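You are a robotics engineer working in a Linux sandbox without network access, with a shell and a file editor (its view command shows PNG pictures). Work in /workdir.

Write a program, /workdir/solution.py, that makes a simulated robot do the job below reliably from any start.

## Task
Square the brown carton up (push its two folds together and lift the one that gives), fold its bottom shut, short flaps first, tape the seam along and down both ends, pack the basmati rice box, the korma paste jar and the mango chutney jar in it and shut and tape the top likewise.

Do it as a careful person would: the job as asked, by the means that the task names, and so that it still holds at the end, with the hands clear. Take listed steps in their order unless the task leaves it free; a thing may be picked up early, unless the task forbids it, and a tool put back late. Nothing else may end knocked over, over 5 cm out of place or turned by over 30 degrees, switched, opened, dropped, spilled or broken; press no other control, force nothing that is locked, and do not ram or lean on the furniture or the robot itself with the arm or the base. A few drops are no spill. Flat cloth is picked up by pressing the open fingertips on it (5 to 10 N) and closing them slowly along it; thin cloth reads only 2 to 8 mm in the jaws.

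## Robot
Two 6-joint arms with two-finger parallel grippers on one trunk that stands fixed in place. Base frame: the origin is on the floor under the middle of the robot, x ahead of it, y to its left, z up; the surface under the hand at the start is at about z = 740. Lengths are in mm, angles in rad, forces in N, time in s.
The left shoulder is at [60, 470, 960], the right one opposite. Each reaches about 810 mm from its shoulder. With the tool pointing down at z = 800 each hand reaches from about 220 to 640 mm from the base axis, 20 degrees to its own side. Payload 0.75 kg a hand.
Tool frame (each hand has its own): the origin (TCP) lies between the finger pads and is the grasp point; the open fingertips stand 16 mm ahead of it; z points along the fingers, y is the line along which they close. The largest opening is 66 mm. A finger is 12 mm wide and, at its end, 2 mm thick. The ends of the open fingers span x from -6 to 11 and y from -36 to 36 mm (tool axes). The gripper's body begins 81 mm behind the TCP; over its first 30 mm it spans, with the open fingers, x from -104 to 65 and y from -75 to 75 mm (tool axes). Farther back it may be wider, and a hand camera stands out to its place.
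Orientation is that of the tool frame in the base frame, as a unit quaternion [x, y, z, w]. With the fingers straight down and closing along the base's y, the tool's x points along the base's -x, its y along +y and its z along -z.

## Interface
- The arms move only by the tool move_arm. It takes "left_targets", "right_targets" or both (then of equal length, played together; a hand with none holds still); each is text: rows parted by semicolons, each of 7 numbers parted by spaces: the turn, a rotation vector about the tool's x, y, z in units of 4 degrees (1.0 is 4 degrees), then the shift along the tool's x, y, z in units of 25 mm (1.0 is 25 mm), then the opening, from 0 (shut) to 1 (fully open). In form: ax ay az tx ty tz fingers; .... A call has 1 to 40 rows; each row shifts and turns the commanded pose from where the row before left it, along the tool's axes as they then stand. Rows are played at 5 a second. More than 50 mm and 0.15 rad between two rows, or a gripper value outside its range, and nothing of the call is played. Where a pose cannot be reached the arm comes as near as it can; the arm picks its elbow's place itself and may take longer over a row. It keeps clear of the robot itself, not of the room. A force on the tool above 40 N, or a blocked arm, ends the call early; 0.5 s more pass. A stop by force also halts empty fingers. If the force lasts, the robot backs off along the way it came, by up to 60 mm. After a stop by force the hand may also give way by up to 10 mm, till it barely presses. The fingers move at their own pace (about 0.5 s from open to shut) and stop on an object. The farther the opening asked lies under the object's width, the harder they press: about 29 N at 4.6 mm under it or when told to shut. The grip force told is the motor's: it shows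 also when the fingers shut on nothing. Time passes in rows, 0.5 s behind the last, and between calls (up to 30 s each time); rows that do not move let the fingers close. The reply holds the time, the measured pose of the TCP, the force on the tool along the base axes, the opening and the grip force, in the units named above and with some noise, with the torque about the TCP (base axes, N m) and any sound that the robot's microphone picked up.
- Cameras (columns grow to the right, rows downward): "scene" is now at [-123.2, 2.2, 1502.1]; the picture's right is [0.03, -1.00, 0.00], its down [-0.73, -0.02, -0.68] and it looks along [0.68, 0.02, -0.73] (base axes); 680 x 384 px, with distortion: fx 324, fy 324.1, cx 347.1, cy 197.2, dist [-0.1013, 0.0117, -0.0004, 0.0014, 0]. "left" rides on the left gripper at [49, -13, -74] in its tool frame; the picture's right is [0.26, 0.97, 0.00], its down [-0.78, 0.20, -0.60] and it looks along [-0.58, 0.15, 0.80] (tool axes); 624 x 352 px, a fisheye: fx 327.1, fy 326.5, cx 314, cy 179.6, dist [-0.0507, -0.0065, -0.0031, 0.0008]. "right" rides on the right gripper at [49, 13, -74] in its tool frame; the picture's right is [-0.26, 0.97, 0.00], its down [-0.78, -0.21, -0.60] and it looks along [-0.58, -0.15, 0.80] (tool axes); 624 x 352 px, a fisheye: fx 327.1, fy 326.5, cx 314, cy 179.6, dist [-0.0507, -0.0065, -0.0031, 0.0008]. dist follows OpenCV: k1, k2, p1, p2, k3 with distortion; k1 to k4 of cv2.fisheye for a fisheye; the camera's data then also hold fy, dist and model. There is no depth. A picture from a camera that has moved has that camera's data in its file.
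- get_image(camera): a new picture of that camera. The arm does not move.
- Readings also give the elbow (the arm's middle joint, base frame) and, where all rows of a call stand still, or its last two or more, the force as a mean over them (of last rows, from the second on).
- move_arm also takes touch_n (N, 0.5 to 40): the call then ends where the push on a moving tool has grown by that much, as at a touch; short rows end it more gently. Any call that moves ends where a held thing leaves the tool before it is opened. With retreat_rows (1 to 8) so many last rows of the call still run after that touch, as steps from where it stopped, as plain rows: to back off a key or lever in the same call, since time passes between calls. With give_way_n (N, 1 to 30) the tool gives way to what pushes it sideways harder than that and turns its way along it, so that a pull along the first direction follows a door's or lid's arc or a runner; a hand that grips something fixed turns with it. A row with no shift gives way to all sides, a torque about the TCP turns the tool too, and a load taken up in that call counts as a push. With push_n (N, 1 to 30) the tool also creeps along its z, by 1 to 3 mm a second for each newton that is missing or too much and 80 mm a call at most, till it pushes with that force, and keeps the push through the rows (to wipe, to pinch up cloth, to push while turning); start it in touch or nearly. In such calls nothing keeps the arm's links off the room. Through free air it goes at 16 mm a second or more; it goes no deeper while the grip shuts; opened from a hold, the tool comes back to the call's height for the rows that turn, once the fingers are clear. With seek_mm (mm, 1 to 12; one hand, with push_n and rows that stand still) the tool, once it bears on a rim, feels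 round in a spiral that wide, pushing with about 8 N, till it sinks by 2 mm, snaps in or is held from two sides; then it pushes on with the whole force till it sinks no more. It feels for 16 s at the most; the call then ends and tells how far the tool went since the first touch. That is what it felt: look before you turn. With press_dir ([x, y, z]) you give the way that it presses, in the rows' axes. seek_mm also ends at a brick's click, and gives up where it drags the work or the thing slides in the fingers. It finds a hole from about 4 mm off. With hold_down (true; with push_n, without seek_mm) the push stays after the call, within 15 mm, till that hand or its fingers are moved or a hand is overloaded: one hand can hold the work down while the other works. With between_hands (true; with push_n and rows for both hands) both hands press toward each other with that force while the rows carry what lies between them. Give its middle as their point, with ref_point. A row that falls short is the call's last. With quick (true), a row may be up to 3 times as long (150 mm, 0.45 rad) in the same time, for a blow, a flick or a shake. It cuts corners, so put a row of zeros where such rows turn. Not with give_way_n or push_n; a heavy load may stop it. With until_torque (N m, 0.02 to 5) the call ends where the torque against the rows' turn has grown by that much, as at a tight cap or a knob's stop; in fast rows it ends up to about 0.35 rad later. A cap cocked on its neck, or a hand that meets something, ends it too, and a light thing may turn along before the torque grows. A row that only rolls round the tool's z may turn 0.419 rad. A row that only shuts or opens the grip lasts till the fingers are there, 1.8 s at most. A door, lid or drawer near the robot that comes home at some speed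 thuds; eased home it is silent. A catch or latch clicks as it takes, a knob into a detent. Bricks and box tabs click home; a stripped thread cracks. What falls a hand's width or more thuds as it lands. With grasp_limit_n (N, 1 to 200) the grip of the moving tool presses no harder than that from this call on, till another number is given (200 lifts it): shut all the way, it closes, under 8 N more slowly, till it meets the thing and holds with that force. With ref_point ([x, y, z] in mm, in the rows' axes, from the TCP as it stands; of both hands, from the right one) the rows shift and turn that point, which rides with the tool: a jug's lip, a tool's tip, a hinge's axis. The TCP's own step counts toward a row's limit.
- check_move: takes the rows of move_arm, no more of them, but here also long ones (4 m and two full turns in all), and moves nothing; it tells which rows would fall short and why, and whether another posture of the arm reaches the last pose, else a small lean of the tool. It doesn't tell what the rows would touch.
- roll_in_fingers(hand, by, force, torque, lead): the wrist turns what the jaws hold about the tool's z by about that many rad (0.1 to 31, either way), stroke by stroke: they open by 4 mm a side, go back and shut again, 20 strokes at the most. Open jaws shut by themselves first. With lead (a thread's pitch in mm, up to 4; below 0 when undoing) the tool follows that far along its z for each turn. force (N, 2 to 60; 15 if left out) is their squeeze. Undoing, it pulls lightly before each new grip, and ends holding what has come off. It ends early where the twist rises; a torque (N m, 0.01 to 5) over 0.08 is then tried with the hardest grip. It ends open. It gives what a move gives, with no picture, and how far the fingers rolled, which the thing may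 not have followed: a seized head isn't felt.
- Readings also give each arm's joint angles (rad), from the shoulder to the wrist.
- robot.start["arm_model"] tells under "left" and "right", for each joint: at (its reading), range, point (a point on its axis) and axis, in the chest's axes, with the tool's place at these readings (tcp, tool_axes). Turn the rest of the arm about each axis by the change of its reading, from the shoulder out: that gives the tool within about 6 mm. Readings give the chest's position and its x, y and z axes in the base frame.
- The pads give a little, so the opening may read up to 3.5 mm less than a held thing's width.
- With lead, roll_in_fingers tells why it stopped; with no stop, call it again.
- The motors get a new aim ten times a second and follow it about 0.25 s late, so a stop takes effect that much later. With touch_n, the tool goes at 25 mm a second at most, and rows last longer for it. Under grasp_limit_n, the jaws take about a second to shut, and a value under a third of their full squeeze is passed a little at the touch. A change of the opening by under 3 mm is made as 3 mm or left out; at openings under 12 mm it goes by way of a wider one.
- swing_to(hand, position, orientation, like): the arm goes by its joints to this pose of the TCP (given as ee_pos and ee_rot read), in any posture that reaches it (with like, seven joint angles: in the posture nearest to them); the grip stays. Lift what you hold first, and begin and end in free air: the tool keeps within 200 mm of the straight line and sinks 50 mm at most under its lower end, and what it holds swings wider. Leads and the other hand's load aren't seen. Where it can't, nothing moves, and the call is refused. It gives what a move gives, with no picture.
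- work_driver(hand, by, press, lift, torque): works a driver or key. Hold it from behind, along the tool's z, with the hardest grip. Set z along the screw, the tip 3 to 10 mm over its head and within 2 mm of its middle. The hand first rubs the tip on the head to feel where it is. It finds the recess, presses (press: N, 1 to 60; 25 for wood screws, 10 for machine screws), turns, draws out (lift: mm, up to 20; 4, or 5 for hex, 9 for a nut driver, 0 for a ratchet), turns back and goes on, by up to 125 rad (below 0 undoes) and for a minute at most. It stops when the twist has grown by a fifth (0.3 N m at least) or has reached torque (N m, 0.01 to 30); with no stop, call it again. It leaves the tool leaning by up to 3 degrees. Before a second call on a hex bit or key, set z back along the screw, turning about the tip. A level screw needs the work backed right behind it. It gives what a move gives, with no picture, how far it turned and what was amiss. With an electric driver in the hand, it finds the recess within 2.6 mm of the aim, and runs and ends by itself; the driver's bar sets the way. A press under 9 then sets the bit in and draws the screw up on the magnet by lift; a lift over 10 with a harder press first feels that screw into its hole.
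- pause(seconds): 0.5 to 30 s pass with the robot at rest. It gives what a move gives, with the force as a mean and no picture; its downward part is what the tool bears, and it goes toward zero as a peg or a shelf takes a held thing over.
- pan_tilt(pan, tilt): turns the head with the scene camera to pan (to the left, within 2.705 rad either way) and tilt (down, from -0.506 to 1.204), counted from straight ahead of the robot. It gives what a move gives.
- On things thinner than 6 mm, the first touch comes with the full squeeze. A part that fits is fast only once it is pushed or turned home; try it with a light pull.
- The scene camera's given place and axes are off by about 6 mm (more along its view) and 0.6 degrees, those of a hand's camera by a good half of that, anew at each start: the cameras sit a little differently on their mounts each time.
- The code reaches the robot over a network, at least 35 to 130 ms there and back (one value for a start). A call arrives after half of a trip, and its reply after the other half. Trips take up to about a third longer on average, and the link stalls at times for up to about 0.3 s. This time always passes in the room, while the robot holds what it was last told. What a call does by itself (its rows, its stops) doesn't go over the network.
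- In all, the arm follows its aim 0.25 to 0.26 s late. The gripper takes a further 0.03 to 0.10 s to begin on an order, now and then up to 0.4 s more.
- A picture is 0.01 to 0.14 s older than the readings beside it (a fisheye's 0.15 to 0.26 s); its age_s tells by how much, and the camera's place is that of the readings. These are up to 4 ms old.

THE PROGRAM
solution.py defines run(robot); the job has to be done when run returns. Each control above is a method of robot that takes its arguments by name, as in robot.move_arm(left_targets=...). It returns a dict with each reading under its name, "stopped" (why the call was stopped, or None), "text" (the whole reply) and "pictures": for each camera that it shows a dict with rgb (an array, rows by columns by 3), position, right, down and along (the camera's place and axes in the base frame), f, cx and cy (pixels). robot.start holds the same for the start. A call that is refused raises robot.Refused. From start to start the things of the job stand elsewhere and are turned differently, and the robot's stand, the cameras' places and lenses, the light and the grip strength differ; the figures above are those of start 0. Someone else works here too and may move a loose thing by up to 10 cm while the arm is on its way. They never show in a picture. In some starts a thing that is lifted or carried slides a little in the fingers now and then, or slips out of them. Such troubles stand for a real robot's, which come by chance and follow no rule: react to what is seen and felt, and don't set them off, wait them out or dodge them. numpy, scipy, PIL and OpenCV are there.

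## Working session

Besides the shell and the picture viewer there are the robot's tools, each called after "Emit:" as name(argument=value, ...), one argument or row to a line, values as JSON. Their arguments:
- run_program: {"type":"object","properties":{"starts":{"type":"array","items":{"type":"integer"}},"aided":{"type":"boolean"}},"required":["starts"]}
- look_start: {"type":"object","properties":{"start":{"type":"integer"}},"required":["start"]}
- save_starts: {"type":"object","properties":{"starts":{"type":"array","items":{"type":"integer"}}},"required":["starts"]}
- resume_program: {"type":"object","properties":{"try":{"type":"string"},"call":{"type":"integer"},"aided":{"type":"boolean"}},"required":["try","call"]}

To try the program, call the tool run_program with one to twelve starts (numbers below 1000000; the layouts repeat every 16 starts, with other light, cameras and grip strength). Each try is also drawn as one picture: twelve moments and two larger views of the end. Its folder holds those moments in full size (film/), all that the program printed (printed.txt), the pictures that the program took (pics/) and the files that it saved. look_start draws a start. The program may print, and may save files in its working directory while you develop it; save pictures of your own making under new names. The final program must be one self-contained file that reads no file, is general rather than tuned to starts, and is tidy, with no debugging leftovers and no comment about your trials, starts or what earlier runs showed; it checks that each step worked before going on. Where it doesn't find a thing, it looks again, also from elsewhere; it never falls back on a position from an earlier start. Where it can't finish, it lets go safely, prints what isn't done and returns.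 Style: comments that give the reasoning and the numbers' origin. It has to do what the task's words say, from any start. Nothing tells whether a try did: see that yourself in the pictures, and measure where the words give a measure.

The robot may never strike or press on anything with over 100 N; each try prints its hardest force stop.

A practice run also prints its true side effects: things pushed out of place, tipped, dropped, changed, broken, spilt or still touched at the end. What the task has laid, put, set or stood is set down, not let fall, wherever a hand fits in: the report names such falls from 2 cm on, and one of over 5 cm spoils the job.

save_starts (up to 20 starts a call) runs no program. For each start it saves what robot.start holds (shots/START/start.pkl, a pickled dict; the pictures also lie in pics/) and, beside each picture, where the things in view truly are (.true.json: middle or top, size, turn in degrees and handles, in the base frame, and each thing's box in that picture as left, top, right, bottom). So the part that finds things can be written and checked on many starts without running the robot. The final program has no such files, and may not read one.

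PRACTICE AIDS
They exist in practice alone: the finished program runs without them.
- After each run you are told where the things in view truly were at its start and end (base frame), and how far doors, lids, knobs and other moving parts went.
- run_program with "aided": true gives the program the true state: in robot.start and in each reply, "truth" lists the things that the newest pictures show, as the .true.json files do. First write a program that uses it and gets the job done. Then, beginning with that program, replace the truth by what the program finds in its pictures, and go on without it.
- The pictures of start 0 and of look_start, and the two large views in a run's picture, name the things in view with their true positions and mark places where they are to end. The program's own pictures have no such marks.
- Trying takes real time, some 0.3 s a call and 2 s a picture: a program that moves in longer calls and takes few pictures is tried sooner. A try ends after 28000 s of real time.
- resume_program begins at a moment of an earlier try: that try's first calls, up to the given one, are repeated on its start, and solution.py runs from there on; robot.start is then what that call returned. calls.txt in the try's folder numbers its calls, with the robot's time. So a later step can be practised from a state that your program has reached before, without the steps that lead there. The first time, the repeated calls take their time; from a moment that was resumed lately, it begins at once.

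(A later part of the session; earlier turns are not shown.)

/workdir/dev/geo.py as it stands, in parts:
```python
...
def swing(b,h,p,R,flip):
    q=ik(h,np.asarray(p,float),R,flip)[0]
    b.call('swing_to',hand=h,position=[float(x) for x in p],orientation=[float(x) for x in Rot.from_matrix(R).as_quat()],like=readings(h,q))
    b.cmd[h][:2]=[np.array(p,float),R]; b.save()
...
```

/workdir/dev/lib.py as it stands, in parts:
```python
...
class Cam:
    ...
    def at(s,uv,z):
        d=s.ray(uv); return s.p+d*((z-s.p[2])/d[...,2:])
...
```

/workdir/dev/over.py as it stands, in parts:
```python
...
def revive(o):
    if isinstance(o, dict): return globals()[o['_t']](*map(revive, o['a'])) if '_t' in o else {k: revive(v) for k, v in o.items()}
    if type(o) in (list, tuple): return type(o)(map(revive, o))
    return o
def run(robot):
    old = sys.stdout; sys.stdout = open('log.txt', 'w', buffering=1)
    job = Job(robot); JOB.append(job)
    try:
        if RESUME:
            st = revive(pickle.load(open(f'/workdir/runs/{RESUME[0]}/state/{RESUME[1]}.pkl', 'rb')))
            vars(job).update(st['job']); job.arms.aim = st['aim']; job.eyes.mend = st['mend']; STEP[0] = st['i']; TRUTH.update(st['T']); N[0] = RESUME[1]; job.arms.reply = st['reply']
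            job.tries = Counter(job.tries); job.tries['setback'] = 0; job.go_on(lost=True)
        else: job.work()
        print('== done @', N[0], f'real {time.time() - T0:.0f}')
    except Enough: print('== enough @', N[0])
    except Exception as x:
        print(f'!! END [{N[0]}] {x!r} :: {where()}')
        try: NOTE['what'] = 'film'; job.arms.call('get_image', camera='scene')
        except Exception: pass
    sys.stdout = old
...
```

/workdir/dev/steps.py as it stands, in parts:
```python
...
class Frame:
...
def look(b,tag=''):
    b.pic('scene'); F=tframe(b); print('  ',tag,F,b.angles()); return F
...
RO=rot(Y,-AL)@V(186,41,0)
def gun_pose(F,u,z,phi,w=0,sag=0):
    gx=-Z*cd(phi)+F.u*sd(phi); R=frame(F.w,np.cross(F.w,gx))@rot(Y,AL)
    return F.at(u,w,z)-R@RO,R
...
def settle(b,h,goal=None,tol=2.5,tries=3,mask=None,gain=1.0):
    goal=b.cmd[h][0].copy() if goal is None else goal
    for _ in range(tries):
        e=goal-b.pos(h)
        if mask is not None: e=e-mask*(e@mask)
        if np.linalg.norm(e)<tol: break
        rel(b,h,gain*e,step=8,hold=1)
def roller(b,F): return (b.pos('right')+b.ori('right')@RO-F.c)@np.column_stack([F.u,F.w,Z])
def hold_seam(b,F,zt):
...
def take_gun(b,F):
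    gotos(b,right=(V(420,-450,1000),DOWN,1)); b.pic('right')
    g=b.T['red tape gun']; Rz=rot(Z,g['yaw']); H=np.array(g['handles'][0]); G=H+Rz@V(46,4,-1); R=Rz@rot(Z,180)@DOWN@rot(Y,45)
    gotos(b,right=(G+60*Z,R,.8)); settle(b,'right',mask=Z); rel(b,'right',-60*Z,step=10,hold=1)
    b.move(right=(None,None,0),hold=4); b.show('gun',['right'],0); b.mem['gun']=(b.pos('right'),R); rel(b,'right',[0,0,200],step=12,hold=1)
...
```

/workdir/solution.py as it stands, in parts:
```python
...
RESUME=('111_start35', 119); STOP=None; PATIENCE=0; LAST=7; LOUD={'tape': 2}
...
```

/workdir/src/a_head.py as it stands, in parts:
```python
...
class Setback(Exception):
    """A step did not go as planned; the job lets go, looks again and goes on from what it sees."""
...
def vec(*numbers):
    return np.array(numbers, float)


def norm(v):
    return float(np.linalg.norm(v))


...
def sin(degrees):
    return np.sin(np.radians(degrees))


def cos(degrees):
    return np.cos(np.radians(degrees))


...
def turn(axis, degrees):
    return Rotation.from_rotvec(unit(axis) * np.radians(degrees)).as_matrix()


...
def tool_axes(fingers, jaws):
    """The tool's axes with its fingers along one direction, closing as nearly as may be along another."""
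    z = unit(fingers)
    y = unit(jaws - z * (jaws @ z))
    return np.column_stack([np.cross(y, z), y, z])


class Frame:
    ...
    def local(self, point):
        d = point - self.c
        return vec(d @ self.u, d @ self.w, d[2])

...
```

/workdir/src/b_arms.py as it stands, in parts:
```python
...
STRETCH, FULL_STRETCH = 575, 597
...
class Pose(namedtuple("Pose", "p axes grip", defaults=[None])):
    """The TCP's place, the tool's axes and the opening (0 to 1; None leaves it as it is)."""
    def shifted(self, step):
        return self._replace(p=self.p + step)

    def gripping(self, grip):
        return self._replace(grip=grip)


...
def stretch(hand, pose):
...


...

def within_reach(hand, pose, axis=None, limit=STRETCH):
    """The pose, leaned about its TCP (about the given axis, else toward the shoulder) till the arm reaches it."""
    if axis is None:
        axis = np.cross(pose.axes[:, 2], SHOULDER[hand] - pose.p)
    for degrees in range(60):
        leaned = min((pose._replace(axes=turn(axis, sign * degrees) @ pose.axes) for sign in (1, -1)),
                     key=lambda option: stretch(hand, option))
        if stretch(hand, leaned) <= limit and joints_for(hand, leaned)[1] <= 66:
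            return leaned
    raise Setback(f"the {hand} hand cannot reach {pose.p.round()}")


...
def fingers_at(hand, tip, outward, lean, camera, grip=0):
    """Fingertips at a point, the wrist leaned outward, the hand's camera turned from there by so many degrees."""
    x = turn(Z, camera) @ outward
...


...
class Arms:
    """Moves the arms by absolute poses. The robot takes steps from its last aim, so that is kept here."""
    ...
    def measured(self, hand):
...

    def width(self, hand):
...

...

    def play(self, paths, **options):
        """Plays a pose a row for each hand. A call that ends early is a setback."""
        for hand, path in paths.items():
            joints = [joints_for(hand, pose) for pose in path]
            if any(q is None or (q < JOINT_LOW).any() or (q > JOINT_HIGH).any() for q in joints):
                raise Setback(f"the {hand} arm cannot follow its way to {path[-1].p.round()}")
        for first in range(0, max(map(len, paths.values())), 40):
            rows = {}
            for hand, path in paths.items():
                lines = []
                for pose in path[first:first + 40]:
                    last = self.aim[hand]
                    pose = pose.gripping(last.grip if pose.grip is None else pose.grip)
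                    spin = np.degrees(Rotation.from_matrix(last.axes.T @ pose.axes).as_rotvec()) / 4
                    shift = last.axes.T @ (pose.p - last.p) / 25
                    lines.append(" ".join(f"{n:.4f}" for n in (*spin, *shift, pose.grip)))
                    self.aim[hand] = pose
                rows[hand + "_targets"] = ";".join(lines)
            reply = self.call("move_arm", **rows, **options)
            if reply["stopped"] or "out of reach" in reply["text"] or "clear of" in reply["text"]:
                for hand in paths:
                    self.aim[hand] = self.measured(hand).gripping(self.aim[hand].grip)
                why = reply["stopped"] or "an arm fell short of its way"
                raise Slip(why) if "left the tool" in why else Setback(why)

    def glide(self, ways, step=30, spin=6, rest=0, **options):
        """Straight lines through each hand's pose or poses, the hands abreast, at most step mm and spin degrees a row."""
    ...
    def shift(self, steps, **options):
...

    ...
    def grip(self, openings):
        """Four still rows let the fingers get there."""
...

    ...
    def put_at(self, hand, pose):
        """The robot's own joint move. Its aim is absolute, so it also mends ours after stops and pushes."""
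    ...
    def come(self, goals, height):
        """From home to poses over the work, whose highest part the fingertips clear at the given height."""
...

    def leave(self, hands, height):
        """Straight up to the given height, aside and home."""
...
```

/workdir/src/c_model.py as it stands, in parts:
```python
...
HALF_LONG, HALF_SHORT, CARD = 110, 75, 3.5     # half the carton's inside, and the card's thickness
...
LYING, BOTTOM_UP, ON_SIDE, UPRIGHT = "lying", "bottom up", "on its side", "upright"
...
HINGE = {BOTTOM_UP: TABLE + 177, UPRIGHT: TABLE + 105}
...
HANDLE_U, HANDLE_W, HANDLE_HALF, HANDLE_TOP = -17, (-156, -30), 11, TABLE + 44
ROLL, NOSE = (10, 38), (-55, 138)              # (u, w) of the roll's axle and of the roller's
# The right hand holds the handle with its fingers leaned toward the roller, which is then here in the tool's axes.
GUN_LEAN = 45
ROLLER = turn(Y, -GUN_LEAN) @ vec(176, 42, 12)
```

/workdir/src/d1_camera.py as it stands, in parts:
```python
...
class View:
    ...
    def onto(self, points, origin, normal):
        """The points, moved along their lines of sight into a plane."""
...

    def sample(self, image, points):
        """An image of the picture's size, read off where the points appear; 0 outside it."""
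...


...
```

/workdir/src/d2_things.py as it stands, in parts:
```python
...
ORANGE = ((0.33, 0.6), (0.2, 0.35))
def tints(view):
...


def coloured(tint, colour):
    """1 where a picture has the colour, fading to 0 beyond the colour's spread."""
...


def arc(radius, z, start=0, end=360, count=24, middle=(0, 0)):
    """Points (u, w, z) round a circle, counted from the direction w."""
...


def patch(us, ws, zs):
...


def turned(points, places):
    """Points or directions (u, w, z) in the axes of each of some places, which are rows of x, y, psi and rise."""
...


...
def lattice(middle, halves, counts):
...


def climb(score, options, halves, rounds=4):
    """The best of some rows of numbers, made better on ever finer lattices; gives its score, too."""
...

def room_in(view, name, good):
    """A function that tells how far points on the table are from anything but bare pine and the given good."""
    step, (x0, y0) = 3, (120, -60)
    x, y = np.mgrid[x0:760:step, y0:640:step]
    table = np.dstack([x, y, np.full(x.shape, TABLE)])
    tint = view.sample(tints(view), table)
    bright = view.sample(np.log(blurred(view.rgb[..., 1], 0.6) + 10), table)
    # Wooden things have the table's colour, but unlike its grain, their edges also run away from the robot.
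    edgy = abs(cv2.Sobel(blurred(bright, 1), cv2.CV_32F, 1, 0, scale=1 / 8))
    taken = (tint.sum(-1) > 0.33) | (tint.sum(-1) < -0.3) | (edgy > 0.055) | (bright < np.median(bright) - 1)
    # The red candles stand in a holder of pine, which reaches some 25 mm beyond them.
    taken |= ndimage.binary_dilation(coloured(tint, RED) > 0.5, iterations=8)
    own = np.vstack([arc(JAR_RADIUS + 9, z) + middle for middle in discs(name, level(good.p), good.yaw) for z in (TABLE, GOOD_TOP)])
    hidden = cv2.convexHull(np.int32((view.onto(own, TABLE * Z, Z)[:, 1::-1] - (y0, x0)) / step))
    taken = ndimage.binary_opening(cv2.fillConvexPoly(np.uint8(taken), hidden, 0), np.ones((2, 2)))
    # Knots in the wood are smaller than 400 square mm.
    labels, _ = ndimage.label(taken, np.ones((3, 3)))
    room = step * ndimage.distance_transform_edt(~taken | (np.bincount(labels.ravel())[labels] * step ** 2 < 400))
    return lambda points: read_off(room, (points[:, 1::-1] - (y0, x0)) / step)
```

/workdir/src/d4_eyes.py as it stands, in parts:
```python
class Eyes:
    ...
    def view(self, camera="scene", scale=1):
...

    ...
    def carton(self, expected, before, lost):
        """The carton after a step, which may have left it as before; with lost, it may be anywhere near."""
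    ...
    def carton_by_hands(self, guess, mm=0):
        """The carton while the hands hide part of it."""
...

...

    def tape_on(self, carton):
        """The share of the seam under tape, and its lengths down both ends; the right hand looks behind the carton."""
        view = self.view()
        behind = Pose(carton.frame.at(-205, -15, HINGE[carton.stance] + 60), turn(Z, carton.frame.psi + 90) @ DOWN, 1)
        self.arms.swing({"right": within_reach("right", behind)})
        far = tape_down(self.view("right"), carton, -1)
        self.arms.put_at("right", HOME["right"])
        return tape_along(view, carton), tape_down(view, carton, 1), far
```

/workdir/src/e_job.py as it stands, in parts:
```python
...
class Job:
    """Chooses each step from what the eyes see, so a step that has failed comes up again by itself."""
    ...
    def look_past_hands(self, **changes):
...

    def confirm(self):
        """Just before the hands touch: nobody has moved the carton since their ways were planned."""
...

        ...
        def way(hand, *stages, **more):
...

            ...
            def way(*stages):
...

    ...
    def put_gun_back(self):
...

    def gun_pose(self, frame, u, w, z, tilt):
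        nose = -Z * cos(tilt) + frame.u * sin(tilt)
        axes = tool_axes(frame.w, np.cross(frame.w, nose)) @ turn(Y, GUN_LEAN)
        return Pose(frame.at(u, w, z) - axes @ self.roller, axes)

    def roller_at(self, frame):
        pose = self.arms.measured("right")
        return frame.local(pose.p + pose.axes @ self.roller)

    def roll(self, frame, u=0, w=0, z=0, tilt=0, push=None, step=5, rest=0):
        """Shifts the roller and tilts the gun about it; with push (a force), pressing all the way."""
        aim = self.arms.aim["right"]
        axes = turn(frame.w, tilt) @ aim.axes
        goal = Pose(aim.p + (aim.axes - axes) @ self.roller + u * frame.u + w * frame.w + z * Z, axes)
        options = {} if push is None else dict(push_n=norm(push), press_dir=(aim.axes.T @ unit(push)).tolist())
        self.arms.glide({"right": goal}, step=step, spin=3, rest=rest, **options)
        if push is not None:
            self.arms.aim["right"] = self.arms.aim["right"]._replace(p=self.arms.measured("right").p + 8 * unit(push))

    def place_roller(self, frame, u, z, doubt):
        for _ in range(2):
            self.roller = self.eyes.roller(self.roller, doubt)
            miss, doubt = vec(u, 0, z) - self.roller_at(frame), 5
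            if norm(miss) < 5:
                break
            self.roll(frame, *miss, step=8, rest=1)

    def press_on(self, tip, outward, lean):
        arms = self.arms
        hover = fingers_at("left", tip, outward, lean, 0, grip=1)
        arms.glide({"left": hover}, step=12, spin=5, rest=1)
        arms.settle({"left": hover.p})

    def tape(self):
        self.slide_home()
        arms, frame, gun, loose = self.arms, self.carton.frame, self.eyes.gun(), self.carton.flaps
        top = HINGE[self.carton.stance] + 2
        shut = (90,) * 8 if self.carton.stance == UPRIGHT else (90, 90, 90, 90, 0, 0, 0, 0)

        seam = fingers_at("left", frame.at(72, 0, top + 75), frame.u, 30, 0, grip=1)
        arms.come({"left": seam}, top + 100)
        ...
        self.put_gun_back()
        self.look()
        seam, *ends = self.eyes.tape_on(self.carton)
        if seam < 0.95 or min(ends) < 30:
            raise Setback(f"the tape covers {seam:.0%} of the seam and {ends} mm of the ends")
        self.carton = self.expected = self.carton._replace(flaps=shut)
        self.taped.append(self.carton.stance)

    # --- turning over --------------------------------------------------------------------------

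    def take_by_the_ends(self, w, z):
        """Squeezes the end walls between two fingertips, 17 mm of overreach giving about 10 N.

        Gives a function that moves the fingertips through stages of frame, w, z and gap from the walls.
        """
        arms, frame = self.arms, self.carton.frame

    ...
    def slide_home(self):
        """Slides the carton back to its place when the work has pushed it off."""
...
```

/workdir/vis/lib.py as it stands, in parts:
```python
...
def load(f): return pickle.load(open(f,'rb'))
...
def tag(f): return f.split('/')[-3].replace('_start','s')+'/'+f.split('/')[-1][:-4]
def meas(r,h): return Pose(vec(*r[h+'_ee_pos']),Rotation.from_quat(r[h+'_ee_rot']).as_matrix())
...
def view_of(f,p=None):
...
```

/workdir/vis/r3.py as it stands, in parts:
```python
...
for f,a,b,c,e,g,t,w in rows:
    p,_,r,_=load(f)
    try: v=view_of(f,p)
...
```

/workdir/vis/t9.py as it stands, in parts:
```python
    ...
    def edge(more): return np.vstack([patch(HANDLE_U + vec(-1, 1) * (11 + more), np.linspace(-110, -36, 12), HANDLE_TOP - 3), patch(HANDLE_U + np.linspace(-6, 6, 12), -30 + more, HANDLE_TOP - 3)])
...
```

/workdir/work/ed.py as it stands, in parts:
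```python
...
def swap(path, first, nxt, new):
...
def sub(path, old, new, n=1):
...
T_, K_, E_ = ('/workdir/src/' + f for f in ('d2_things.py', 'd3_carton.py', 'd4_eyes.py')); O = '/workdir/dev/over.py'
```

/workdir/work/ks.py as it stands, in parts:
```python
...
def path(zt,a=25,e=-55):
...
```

View /workdir/work/a.png

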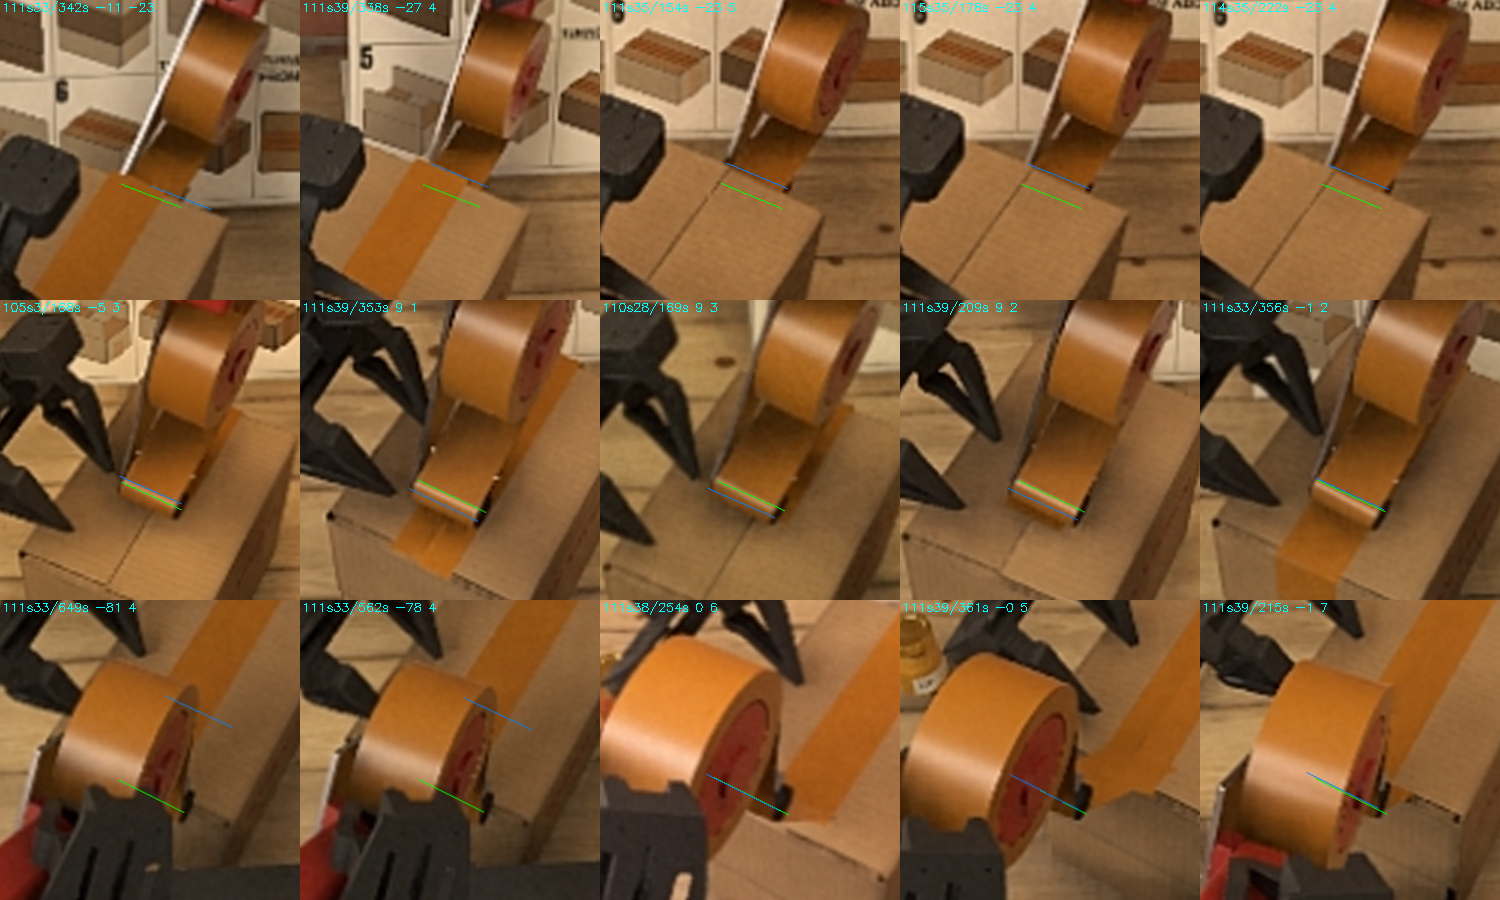

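```bash
cd /workdir && cat > work/rin.py <<'E'
def roller_in(view, axes, roller, doubt=None):
    tape = coloured(tints(view), ORANGE)
    dark = np.minimum(cv2.morphologyEx(np.log(view.rgb[..., 0] + 20), cv2.MORPH_BLACKHAT, np.ones((9, 9))), 1.2)
    across = tool_axes(roller - view.eye, Z)[:, :2].T
    parts = ((dark, np.vstack([arc(7, 28, count=8), arc(3, 28, count=4)])),
             (-0.5 * dark, arc(12, 42, count=8)),
             (0.3 * tape, patch(0, (-8, 0), np.linspace(-18, 18, 5))))

    def score(shifts):
        return sum(view.sample(image, roller + points @ axes.T + (shifts @ across)[:, None]).mean(-1)
                   for image, points in parts) - (shifts ** 2).sum(1) / 70 ** 2

    fit, best = climb(score, lattice((0, 0), (40, 40), (20, 20)), (2, 2), 2)
    L=lattice((0, 0), (40, 40), (20, 20)); L=L[np.linalg.norm(L-best,axis=1)>16]; SECOND.append((round(float(fit),2),round(float(score(L).max()),2)))
    return fit, roller + best @ across
SECOND=[]
E
sed -i 's/^    p,_,r,_=load(f)$/    if a>18 and (919 if t[2]>842 else 847)-t[2]>(-113-t[0])*1.0-8 or a>18 and 842<t[2]<860: continue\n    p,_,r,_=load(f)/' vis/r3.py; echo 'print(sorted(SECOND,key=lambda x:x[0]-x[1])[:14])' >> vis/r3.py; time python3 vis/r3.py work/rin.py
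```

```text
far 60 mean [-0.7  3.1  1. ] sd [7.6 2.1 0.2] min [-24.   -1.8   0.6] max [14.1  8.8  1.3]
top 14 mean [-2.6  1.4  1. ] sd [2.2 1.5 0.1] min [-8.3 -1.   0.7] max [0.8 4.4 1.2]
near 28 mean [-3.8  3.6  0.9] sd [8.3 4.1 0.1] min [ -9.7 -12.1   0.5] max [36.6  9.2  1.2]
[(0.7, 0.67), (0.9, 0.83), (0.5, 0.42), (0.73, 0.58), (0.64, 0.46), (0.75, 0.57), (0.7, 0.51), (0.86, 0.67), (0.81, 0.61), (0.59, 0.38), (1.01, 0.79), (0.76, 0.53), (0.92, 0.66), (0.84, 0.57)]
real	0m4.475s
user	0m3.814s
sys	0m0.707s
```

View /workdir/work/a.png

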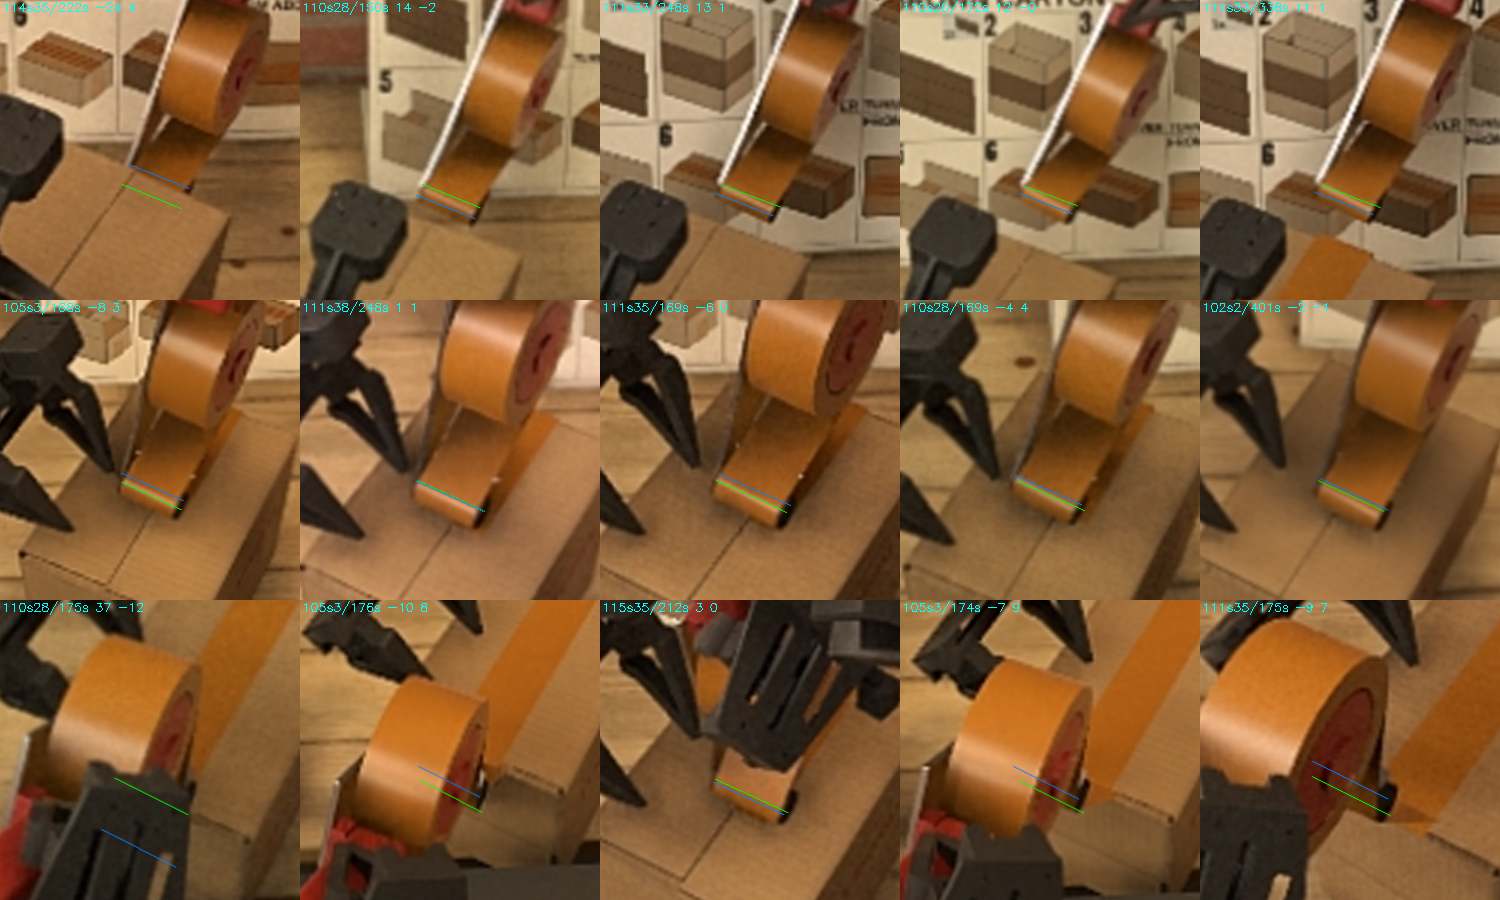

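```bash
cd /workdir && python3 - <<'E'
exec(open('/workdir/work/ed.py').read())
sub('work/rin.py',"(0.3 * tape, patch(0, (-8, 0), np.linspace(-18, 18, 5))))","(0.3 * tape, patch(0, (-4, 4), np.linspace(-18, 18, 5))), (-0.3 * tape, patch(-5, (14, 20), np.linspace(-18, 18, 5))))")
E
python3 vis/r3.py work/rin.py; cat > vis/r4.py <<'E'
exec(open('/workdir/vis/lib.py').read()); exec(open('/workdir/work/rin.py').read())
W=Frame((342,-52),58); rows=pickle.load(open('/workdir/work/roll.pkl','rb')); prev=None; line=''
for f,a,b,c,e,g,t,w in rows:
    k='far' if a>18 else 'top' if a>-20 else 'near'
    if k==prev=='far' or '115_' in f and k!='far': continue
    p,_,r,_=load(f)
    try: v=view_of(f,p)
    except Exception: continue
    m=meas(r,'right'); G=m.axes@turn(Y,-GUN_LEAN); T=W.at(*t)
    if k=='far': R=ROLLER; print(line); line=f'{tag(f):12s}'
    ex=m.p+m.axes@R; plane={'far':(ex-3*W.u,W.u),'top':(((919 if t[2]>900 else 847)+15)*Z,Z),'near':(ex,G[:,1])}[k]
    sc,seen=roller_in(v,G[:,(1,0,2)]*(-1,1,-1),v.onto(ex,*plane)); seen=v.onto(seen,*plane)
    if k!='near': R=m.axes.T@(seen-m.p)
    line+=f' {k} {sc:.2f} {(W.local(seen)-t).round().astype(int)}'; prev=k
print(line)
E
python3 vis/r4.py | sed 's/\[ \+/[/g; s/  \+/ /g'
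```

```text
far 60 mean [4.6 2.4 0.9] sd [6.4 2.  0.2] min [-26.3  -2.7   0.6] max [16.4  7.5  1.2]
top 14 mean [4.2 0.7 0.9] sd [6.  1.6 0.1] min [-7.9 -1.6  0.7] max [12.6  3.4  1.1]
near 28 mean [-3.8  1.5  0.8] sd [ 8.8 11.5  0.1] min [-11.2 -54.5   0.5] max [36.6 10.2  1. ]
[(0.67, 0.64), (0.5, 0.42), (0.76, 0.64), (0.57, 0.44), (0.72, 0.59), (0.7, 0.54), (0.75, 0.59), (0.82, 0.64), (0.8, 0.61), (0.83, 0.62), (0.84, 0.63), (0.74, 0.52), (0.99, 0.77), (0.72, 0.49)]

102s2/383s far 0.63 [0 1 -12] top 0.75 [2 -2 1] near 0.76 [-8 -1 -5] near 0.69 [-3 0 -2]
105s3/148s far 0.92 [-9 8 -13] top 0.98 [1 2 -1] near 0.87 [-18 14 -12] near 0.77 [-13 9 -5]
110s20/172s far 0.72 [-1 5 -12] top 0.77 [9 0 -3] near 0.79 [49 -6 21] near 0.92 [-19 13 -24]
110s20/368s far 0.59 [1 -1 8] top 0.71 [13 -1 1] near 0.80 [-18 10 -22] near 0.88 [-14 8 -20]
110s28/148s far 0.75 [-6 6 -14] top 0.73 [4 4 -1] near 0.55 [52 -22 33] near 0.73 [-17 11 -15]
111s33/248s far 0.90 [1 4 -8] top 1.03 [6 0 -3] near 0.94 [-8 4 -7] near 0.97 [-12 7 -11]
111s33/336s far 0.72 [-1 5 -10] top 0.70 [-8 3 -1] near 0.92 [-1 -1 13] near 0.85 [1 -2 14]
111s33/537s far 0.74 [3 4 -8] top 0.82 [6 1 -1] near 0.90 [-10 5 -13] near 0.84 [-13 7 -12]
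111s33/621s far 0.72 [4 5 -7] top 0.74 [-10 2 0] near 0.92 [1 -3 17] near 0.88 [2 -2 16]
111s35/148s far 0.92 [0 1 -5] top 1.18 [3 0 -1] near 0.81 [-21 16 -22] near 0.93 [-17 16 -19]
111s35/232s far 0.96 [1 1 2] top 0.97 [7 0 -1] near 0.74 [-17 17 -21] near 0.79 [-10 12 -14]
111s38/310s far 0.73 [-1 5 -12] top 0.75 [5 3 -5] near 0.81 [-12 11 -10] near 0.78 [-5 10 -5]
111s39/279s far 0.76 [0 3 -1] top 0.84 [-13 4 -4] near 0.85 [3 2 21] near 0.77 [5 -2 22]
114s35/211s far 0.94 [2 2 -2]
```

```bash
cd /workdir && python3 - <<'E'
exec(open('/workdir/work/ed.py').read())
sub('work/rin.py',"(0.3 * tape, patch(0, (-4, 4), np.linspace(-18, 18, 5))), (-0.3 * tape, patch(-5, (14, 20), np.linspace(-18, 18, 5))))","(0.3 * tape, patch(0, (-6, 2), np.linspace(-18, 18, 5))))")
E
python3 vis/r4.py | sed 's/\[ \+/[/g; s/  \+/ /g'
```

```text
102s2/383s far 0.65 [0 -3 3] top 0.78 [-2 -1 1] near 0.85 [-5 -3 2] near 0.82 [0 -1 5]
105s3/148s far 0.90 [-9 8 -14] top 1.00 [-5 2 -1] near 0.89 [-13 10 -2] near 0.83 [-8 6 5]
110s20/172s far 0.75 [-1 5 -12] top 0.82 [-2 1 -3] near 0.77 [-10 6 -4] near 1.03 [-9 6 -4]
110s20/368s far 0.70 [1 0 4] top 0.89 [1 -1 1] near 0.90 [-8 4 -2] near 1.01 [-5 2 -1]
110s28/148s far 0.75 [-6 6 -15] top 0.72 [-5 5 -1] near 0.45 [60 -27 49] near 0.80 [-8 5 2]
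111s33/248s far 0.91 [1 5 -11] top 1.04 [-2 1 -3] near 0.98 [-10 4 0] near 1.06 [-4 1 3]
111s33/336s far 0.87 [-1 6 -14] top 0.95 [-4 2 -1] near 0.93 [-1 -1 8] near 0.93 [-2 0 7]
111s33/537s far 0.71 [3 4 -10] top 0.95 [-3 1 -1] near 0.96 [-3 0 3] near 0.93 [-6 3 3]
111s33/621s far 0.71 [4 4 -5] top 0.94 [-2 2 0] near 0.96 [-5 1 4] near 0.92 [-4 1 3]
111s35/148s far 0.92 [0 0 0] top 1.22 [-8 1 -1] near 0.93 [-10 7 -1] near 1.09 [-2 5 4]
111s35/232s far 0.97 [1 1 2] top 0.98 [1 1 -1] near 0.82 [-9 11 -8] near 0.88 [-5 7 -3]
111s38/310s far 0.75 [-1 5 -13] top 0.73 [5 4 -5] near 0.83 [-10 11 -8] near 0.82 [-5 9 -4]
111s39/279s far 0.88 [0 2 7] top 1.15 [-4 3 -4] near 0.94 [-6 8 4] near 0.88 [-1 3 8]
114s35/211s far 1.00 [2 -1 13]
```

```bash
cd /workdir && cp -r src bak/src115 && python3 - <<'E'
exec(open('/workdir/work/ed.py').read())
swap(T_,'def roller_in(','def room_in(','''def roller_in(view, axes, roller):
    """The held gun's roller, within 40 mm of where it is expected: a small black end beside a band of tape.

    The picture tells nothing of its distance, which stays as expected. Gives a score of about 1, too.
    """
    tape = coloured(tints(view), ORANGE)
    dark = np.minimum(cv2.morphologyEx(np.log(view.rgb[..., 0] + 20), cv2.MORPH_BLACKHAT, np.ones((9, 9))), 1.2)
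    parts = ((dark, np.vstack([arc(7, 27, count=8), arc(3, 27, count=4)])), (-0.5 * dark, arc(12, 41, count=8)),
             (0.3 * tape, patch(0, (-6, 2), np.linspace(-18, 18, 5))))
    across = tool_axes(roller - view.eye, Z)[:, :2].T

    def score(shifts):
        return sum(view.sample(image, roller + points @ axes.T + (shifts @ across)[:, None]).mean(-1)
                   for image, points in parts) - (shifts ** 2).sum(1) / 70 ** 2

    fit, best = climb(score, lattice((0, 0), (40, 40), (20, 20)), (2, 2), 2)
    return fit, roller + best @ across


''')
swap(E_,'    def roller(','    def tape_on(','''    def roller(self, guess, normal, origin=None):
        """The roller in the right tool's axes. It lies in a plane through the origin, or else through the guess."""
        view, hand = self.view(), self.arms.measured("right")
        lying, expected = hand.axes @ turn(Y, -GUN_LEAN), hand.p + hand.axes @ guess
        plane = expected if origin is None else origin, normal
        score, seen = roller_in(view, lying[:, (1, 0, 2)] * (-1, 1, -1), view.onto(expected, *plane))
        return hand.axes.T @ (view.onto(seen if score > 0.55 else expected, *plane) - hand.p)

''')
sub(B,'''def within_reach(hand, pose, axis=None, limit=STRETCH):
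    """The pose, leaned about its TCP (about the given axis, else toward the shoulder) till the arm reaches it."""''',
'''def within_reach(hand, pose, axis=None, limit=STRETCH, pivot=np.zeros(3)):
    """The pose, leaned (about the given axis, else toward the shoulder) till the arm reaches it."""''')
sub(B,'''        leaned = min((pose._replace(axes=turn(axis, sign * degrees) @ pose.axes) for sign in (1, -1)),
                     key=lambda option: stretch(hand, option))''','''        leaned = min((pose.turned(axis, sign * degrees, pivot) for sign in (1, -1)),
                     key=lambda option: stretch(hand, option))''')
sub(B,'''    def gripping(self, grip):''','''    def turned(self, axis, degrees, pivot=np.zeros(3)):
        """Turned about a point that is given in the tool's axes."""
        axes = turn(axis, degrees) @ self.axes
        return Pose(self.p + (self.axes - axes) @ pivot, axes, self.grip)

    def gripping(self, grip):''')
sub(B,'''    def play(self, paths''','''    def heard(self, sound):
        return any(line.startswith("heard") and sound in line for line in self.reply["text"].splitlines())

    def play(self, paths''')
swap(J,'    def gun_pose(','    # --- turning over','''    def gun_pose(self, frame, u, w, z, tilt):
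        """The hand's pose for a place of the roller, the gun's nose tilted from straight down toward the left end."""
        nose = -Z * cos(tilt) + frame.u * sin(tilt)
        axes = tool_axes(frame.w, np.cross(frame.w, nose)) @ turn(Y, GUN_LEAN)
        return self.gun_in_reach(frame, Pose(frame.at(u, w, z) - axes @ self.roller, axes))

    def gun_in_reach(self, frame, pose):
        return within_reach("right", pose, frame.u, FULL_STRETCH - 4, self.roller)

    def roller_at(self, frame):
        pose = self.arms.measured("right")
        return frame.local(pose.p + pose.axes @ self.roller)

    def roll(self, frame, u=0, w=0, z=0, tilt=0, push=0, step=5, rest=0):
        """Shifts the roller and tilts the gun about it; with push, pressing down with so many N all the way."""
        arms, aim = self.arms, self.arms.aim["right"]
        goal = self.gun_in_reach(frame, aim.turned(frame.w, tilt, self.roller).shifted(u * frame.u + w * frame.w + z * Z))
        pressing = dict(push_n=push, press_dir=(-aim.axes[2]).tolist()) if push else {}
        arms.glide({"right": goal}, step=step, spin=3, rest=rest, **pressing)
        if push:
            # The robot has crept by an untold way; the push takes an aim some 8 mm under the hand.
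            arms.aim["right"] = arms.aim["right"].shifted(Z * (arms.measured("right").p[2] - 8 - goal.p[2]))

    def lean_on_end(self, frame, end, prised):
        """Presses the roller on an end wall (1: left, -1: right) till the jaws are at least so wide.

        The force readings are mostly friction. But at about the 5 N that the tape needs to stick,
        the handle begins to prise the jaws apart.
        """
        self.roll(frame, u=-end * max(0, end * self.roller_at(frame)[0] - HALF_LONG), step=4)
        for _ in range(8):
            if self.arms.width("right") >= prised:
                return
            self.roll(frame, u=-6 * end, step=3)
        raise Setback("the carton gives way to the tape gun")

    def roll_to_height(self, frame, height):
        _, w, z = self.roller_at(frame)
        self.roll(frame, w=-0.5 * w, z=height - z, step=4)

    def tape_up_right_end(self, frame, top):
        """Gives by how much the jaws were prised apart when the tape took hold."""
        arms = self.arms
        arms.swing({"right": self.gun_pose(frame, -175, -40, top + 20, 22)}, step=25, spin=6)
        arms.glide({"right": self.gun_pose(frame, -175, 0, top - 5, 25)}, step=12, rest=1)
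        self.roller = self.eyes.roller(self.roller, frame.u)
        self.roll(frame, *(vec(-150, 0, top - TAPE_DOWN + 10) - self.roller_at(frame)), step=8, rest=1)
        free = arms.width("right")
        for prised in (0.5, 1.2, 2):
            self.roll_to_height(frame, top - TAPE_DOWN)
            self.lean_on_end(frame, -1, free + prised)
            self.roll_to_height(frame, top - 36)
            if arms.heard("rip"):
                break
        self.roll_to_height(frame, top - 4)
        # The jaws come together again as the roller goes over the edge.
        while arms.width("right") > free + 0.2 or self.roller_at(frame)[2] < top:
            if self.roller_at(frame)[2] > top + 28:
                break
            self.roll(frame, z=7, step=4)
        self.roll(frame, u=max(4, -95 - self.roller_at(frame)[0]), tilt=-15)
        self.roll(frame, z=-6, push=4, step=3, rest=4)
        return prised

    def tape_along_top(self, frame, top, *stops):
        self.roller = self.eyes.roller(self.roller, Z, (top + ROLLER_RADIUS) * Z)
        for stop in stops:
            u, w, _ = self.roller_at(frame)
            self.roll(frame, u=stop - u, w=-0.7 * w, push=3.5, step=6)

    def tape_down_left_end(self, frame, top, prised):
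        """The gun is tilted in the air, so far that its blade clears the wall. Drawn off upward, it cuts the tape."""
        arms = self.arms
        self.roll(frame, z=25, rest=1)
        free = arms.width("right")
        self.roll(frame, u=15, tilt=-35)
        self.roll(frame, u=15, tilt=-32, rest=1)
        self.roll(frame, *(vec(148, 0, top - 8) - self.roller_at(frame)), step=8, rest=1)
        # With the tilt, the error of the readings shifts the roller along the gun, but hardly across it.
        self.roller = self.eyes.roller(self.roller, arms.aim["right"].axes[:, 1])
        self.roll(frame, *(vec(136, 0, top - 15) - self.roller_at(frame)), rest=1)
        for depth in (36, 52, TAPE_DOWN + 4):
            self.lean_on_end(frame, 1, free + prised)
            self.roll_to_height(frame, top - depth)
        self.roll(frame, u=20 + frame.u @ (arms.measured("right").p - arms.aim["right"].p), rest=1)
        for _ in range(4):
            arms.glide({"right": arms.aim["right"].turned(frame.w, 10).shifted(25 * Z)}, spin=3, rest=1)
        arms.put_at("right", arms.measured("right"))
        arms.glide({"right": [self.gun_pose(frame, 170, 0, top + 70, -10), self.gun_pose(frame, 60, -150, top + 80, 0)]},
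                   step=18)

    def tape(self):
        """One strip, from the right end to the left one, while the left hand holds the flaps and the carton down."""
        self.slide_home()
        arms, frame, gun, loose = self.arms, self.carton.frame, self.eyes.gun(), self.carton.flaps
        top = HINGE[self.carton.stance] + 2
        shut = (90,) * 8 if self.carton.stance == UPRIGHT else (90, 90, 90, 90, 0, 0, 0, 0)

        seam = fingers_at("left", frame.at(72, 0, top + 75), frame.u, 30, 0, grip=1)
        arms.come({"left": seam}, top + 100)
        arms.settle({"left": seam.p})
        self.confirm()
        arms.shift({"left": -82 * Z}, step=8, rest=1)
        arms.grip({"left": 0.66})
        frame = self.look_past_hands(flaps=shut)
        self.carton = self.carton._replace(flaps=loose)

        self.take_gun(gun)
        prised = self.tape_up_right_end(frame, top)
        self.tape_along_top(frame, top, -45, 15)
        # The tape now holds the flaps, and the left hand moves out of the roller's way.
        arms.shift({"left": 45 * Z}, step=12)
        beside = fingers_at("left", frame.at(45, 52, top + 35), frame.w, 45, 0, grip=1)
        arms.glide({"left": beside}, step=12, spin=5, rest=1)
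        arms.settle({"left": beside.p})
        arms.shift({"left": -42 * Z}, step=8, rest=1)
        frame = self.eyes.carton_by_hands(self.expected).frame
        self.tape_along_top(frame, top, 60, 104)
        self.tape_down_left_end(frame, top, prised)
        arms.leave(["left"], top + 100)
        self.put_gun_back()
        self.look()
        seam, *ends = self.eyes.tape_on(self.carton)
        if seam < 0.95 or min(ends) < 30:
            raise Setback(f"the tape covers {seam:.0%} of the seam and {ends} mm of the ends")
        self.carton = self.expected = self.carton._replace(flaps=shut)
        self.taped.append(self.carton.stance)

''')
sub(C,'''ROLLER = turn(Y, -GUN_LEAN) @ vec(176, 42, 12)''','''ROLLER, ROLLER_RADIUS = turn(Y, -GUN_LEAN) @ vec(176, 42, 12), 13
TAPE_DOWN = 62                                 # how far the tape is to run down each end''')
sub(C,'''ROLL, NOSE = (10, 38), (-55, 138)              # (u, w) of the roll's axle and of the roller's''','''ROLL = (10, 38)                                # (u, w) of the roll's axle''')
E
cat work/dry2.py | head -60; ./bld from=111_start35@119 last=7 loud=tape:2 patience=0
```

```text
"""kinematic dry run of the final solution: no physics, the eyes see what is expected"""
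import sys,pickle,glob,json,os,numpy as np,traceback
exec(''.join(open(f).read() for f in sorted(glob.glob('/workdir/src/*.py'))))
TNAME = {RICE: 'basmati rice box', KORMA: 'korma paste jar', MANGO: 'mango chutney jar'}
def dry(n):
    start=pickle.load(open(f'/workdir/shots/{n}/start.pkl','rb')); T={}
    for f in glob.glob(f'/workdir/shots/{n}/pics/*.true.json'):
        for t in json.load(open(f))['things']: T[t['name'].replace('brown carton ','')]=t
    class R: pass
    r=R(); r.start=start
    Arms.call=lambda s,c,**k:dict(stopped=None,text='')
    Arms.measured=lambda s,h:s.aim[h]._replace(grip=None) if hasattr(s,'aim') else HOME[h]
    Arms.set_down=lambda s,H:s.shift({h:Z*(z-4-s.aim[h].p[2]) for h,z in H.items()})
    Arms.width=lambda s,h:45 if h=='left' else 22
    job=Job(r); e=job.eyes; t=T['inside']; flat=Carton(LYING,Frame(vec(*t['top'])+45*heading(t['yaw']+90),t['yaw']+90),2,(0,)*8)
    job.carton=job.expected=flat; e.calibrate=lambda:0
    e.carton=lambda x,b,l:x; e.carton_by_hands=lambda g,mm=0:g; e.good_under_hand=lambda n,g:g; e.roller=lambda g,*a:g; e.gun_under_hand=lambda g:g; e.tape_on=lambda c:(1,50,50)
    e.gun=lambda:Frame(flat.frame.c+vec(5,-410,0),10); g0={k:Good(level(T[v]['centre']),T[v]['yaw']) for k,v in TNAME.items()}; e.goods=lambda names:{k:g0[k] for k in names}
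    def room(name,good):
        D=[d for k,g in g0.items() if k!=name for d in discs(k,g.p,g.yaw)]
        return lambda P:np.min([np.linalg.norm(P-c,axis=1)-27 for c in D],0)
    e.room=room; pk=job.parking; out=[]
    def parking(nm,room):
        r=g0[nm]=pk(nm,room); return r
    job.parking=parking; cnt=job.count
    def count(name): out.append(name[:7]); cnt(name)
    job.count=count
    def back(): print(n,' < '.join(f'{f.name}:{f.lineno}' for f in traceback.extract_tb(sys.exc_info()[2])[::-1])); raise GiveUp
    job.stand_back=back
    try: job.work()
    except GiveUp as x: print('giveup',x)
    print(n,*out)
for n in (map(int,sys.argv[1:]) if sys.argv[1:] else range(16)): dry(n)
```

```bash
cd /workdir && python3 - <<'E'
exec(open('/workdir/work/ed.py').read())
sub('bld',"""        r,c=a['from'].split('@'); res=(os.path.basename(sorted(glob.glob(f'/workdir/runs/{r}*'))[0]),int(c))""",
"""        res=[(os.path.basename(sorted(glob.glob(f'/workdir/runs/{r}*'))[0]),int(c)) for r,c in (x.split('@') for x in a['from'].split(','))]""")
sub(O,"""            st = revive(pickle.load(open(f'/workdir/runs/{RESUME[0]}/state/{RESUME[1]}.pkl', 'rb')))
""","""            st, n = min(((revive(pickle.load(open(f'/workdir/runs/{r}/state/{c}.pkl', 'rb'))), c) for r, c in RESUME), key=lambda x: abs(x[0]['reply']['time'] - robot.start.get('time', 0)))
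""")
sub(O,"N[0] = RESUME[1];","N[0] = n;")
sub('work/dry2.py',"    Arms.width=","    Job.lean_on_end=lambda s,f,end,p:s.roll(f,u=end*95-s.roller_at(f)[0]); Arms.heard=lambda s,x:True\n    Arms.width=")
E
python3 work/dry2.py 0 5; ./bld from=111_start35@119 last=7 loud=tape:2 patience=0
```

```text
0 make_ro make_ro make_ro fetch make_ro fetch open_up stand_u fold_sh fold_lo tape tip_ove set_upr splay pack pack pack fold_to tape
5 make_ro make_ro make_ro fetch fetch open_up stand_u fold_sh fold_lo tape tip_ove set_upr splay pack pack pack fold_to tape
```

Emit:
resume_program(
  try="111_start35",
  call=119,
  aided=true,
)

```text
start 35: the program ran to its end; ended at 437 s after 206 calls; force stops 0; side effects: none; picture: runs/116_start35/film.png
truly, at the start (base frame, mm): brown carton middle [445.0, -55.0, 742.0], turned -90.0 degrees; basmati rice box middle [561.0, 149.0, 773.0], turned 129.0 degrees; brown carton inside top [400.0, -55.0, 818.0], turned -90.0 degrees; korma paste jar middle [395.0, 218.0, 773.0], turned 142.0 degrees; mango chutney jar middle [500.0, 273.0, 773.0], turned -144.0 degrees; lid middle [395.0, 218.0, 802.0], turned 142.0 degrees; lid middle [500.0, 273.0, 802.0], turned -144.0 degrees; brown carton front bottom flap middle [356.0, -55.0, 742.0], turned to 0.0 degrees (shut 90.0, open 0.0); brown carton left bottom flap middle [360.0, -20.0, 748.0], turned to 0.0 degrees (shut 90.0, open 0.0); brown carton back bottom flap middle [356.0, -205.0, 751.0], turned to 0.0 degrees (shut 90.0, open 0.0); gold star middle [445.0, 395.0, 777.0], turned -90.0 degrees; brown carton left wall middle [445.0, -20.0, 748.0], turned to 2.0 degrees (shut 90.0, open 0.0); brown carton back wall middle [445.0, -205.0, 751.0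], turned to 178.0 degrees (shut 90.0, open 0.0); wooden bead middle [380.0, 456.0, 752.0], turned 90.0 degrees; red candle middle [532.0, 423.0, 773.0], turned 90.0 degrees; brown carton left top flap middle [530.0, -20.0, 748.0], turned to 0.0 degrees (shut 90.0, open 0.0)
truly, at the end (base frame, mm): brown carton middle [296.0, -117.0, 866.0], turned -31.0 degrees; basmati rice box middle [299.0, 243.0, 773.0], turned 92.0 degrees; brown carton inside top [335.0, -51.0, 911.0], turned -31.0 degrees; korma paste jar middle [389.0, 235.0, 773.0], turned 157.0 degrees; mango chutney jar middle [500.0, 273.0, 773.0], turned -144.0 degrees; wooden bead middle [380.0, 456.0, 752.0], turned 90.0 degrees; wooden bead middle [380.0, 518.0, 752.0], turned 90.0 degrees; gold star middle [445.0, 395.0, 777.0], turned -90.0 degrees; wooden bead middle [380.0, 580.0, 752.0], turned 90.0 degrees; wooden bead middle [442.0, 487.0, 752.0], turned 90.0 degrees; red tape gun middle [464.0, -464.0, 769.0], turned 11.0 degrees; wooden bead middle [442.0, 549.0, 752.0], turned 90.0 degrees; lid middle [389.0, 235.0, 802.0], turned 157.0 degrees; white candle middle [532.0, 468.0, 773.0], turned 90.0 degrees; white candle middle [532.0, 513.0, 773.0], turned 90.0 degrees; red candle middle [532.0, 423.0, 773.0], turned 90.0 degrees
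truly, parts that move: brown carton front bottom flap turns from 90 (shut) to 0 (open) degrees: 0 at the start, -2.3 to 90.3 on the way, 90.2 at the end; brown carton left bottom flap turns from 90 (shut) to 0 (open) degrees: 0 at the start, 0 to 151.4 on the way, 90 at the end; brown carton back bottom flap turns from 90 (shut) to 0 (open) degrees: 0 at the start, -2.7 to 90.3 on the way, 90.3 at the end; brown carton left wall turns from 90 (shut) to 0 (open) degrees: 2 at the start, 2 to 135 on the way, 87.4 at the end; brown carton back wall turns from 90 (shut) to 0 (open) degrees: 178 at the start, 45 to 178 on the way, 92.6 at the end; brown carton left top flap turns from 90 (shut) to 0 (open) degrees: 0 at the start, -0.9 to 0 on the way, -0.8 at the end; brown carton back top flap turns from 90 (shut) to 0 (open) degrees: 0 at the start, -2.7 to 3.8 on the way, 0.5 at the end; brown carton front top flap turns from 90 (shut) to 0 (open) degrees: 0 at the start, -1.4 to 10.3 on the way, 0.9 at the end
```

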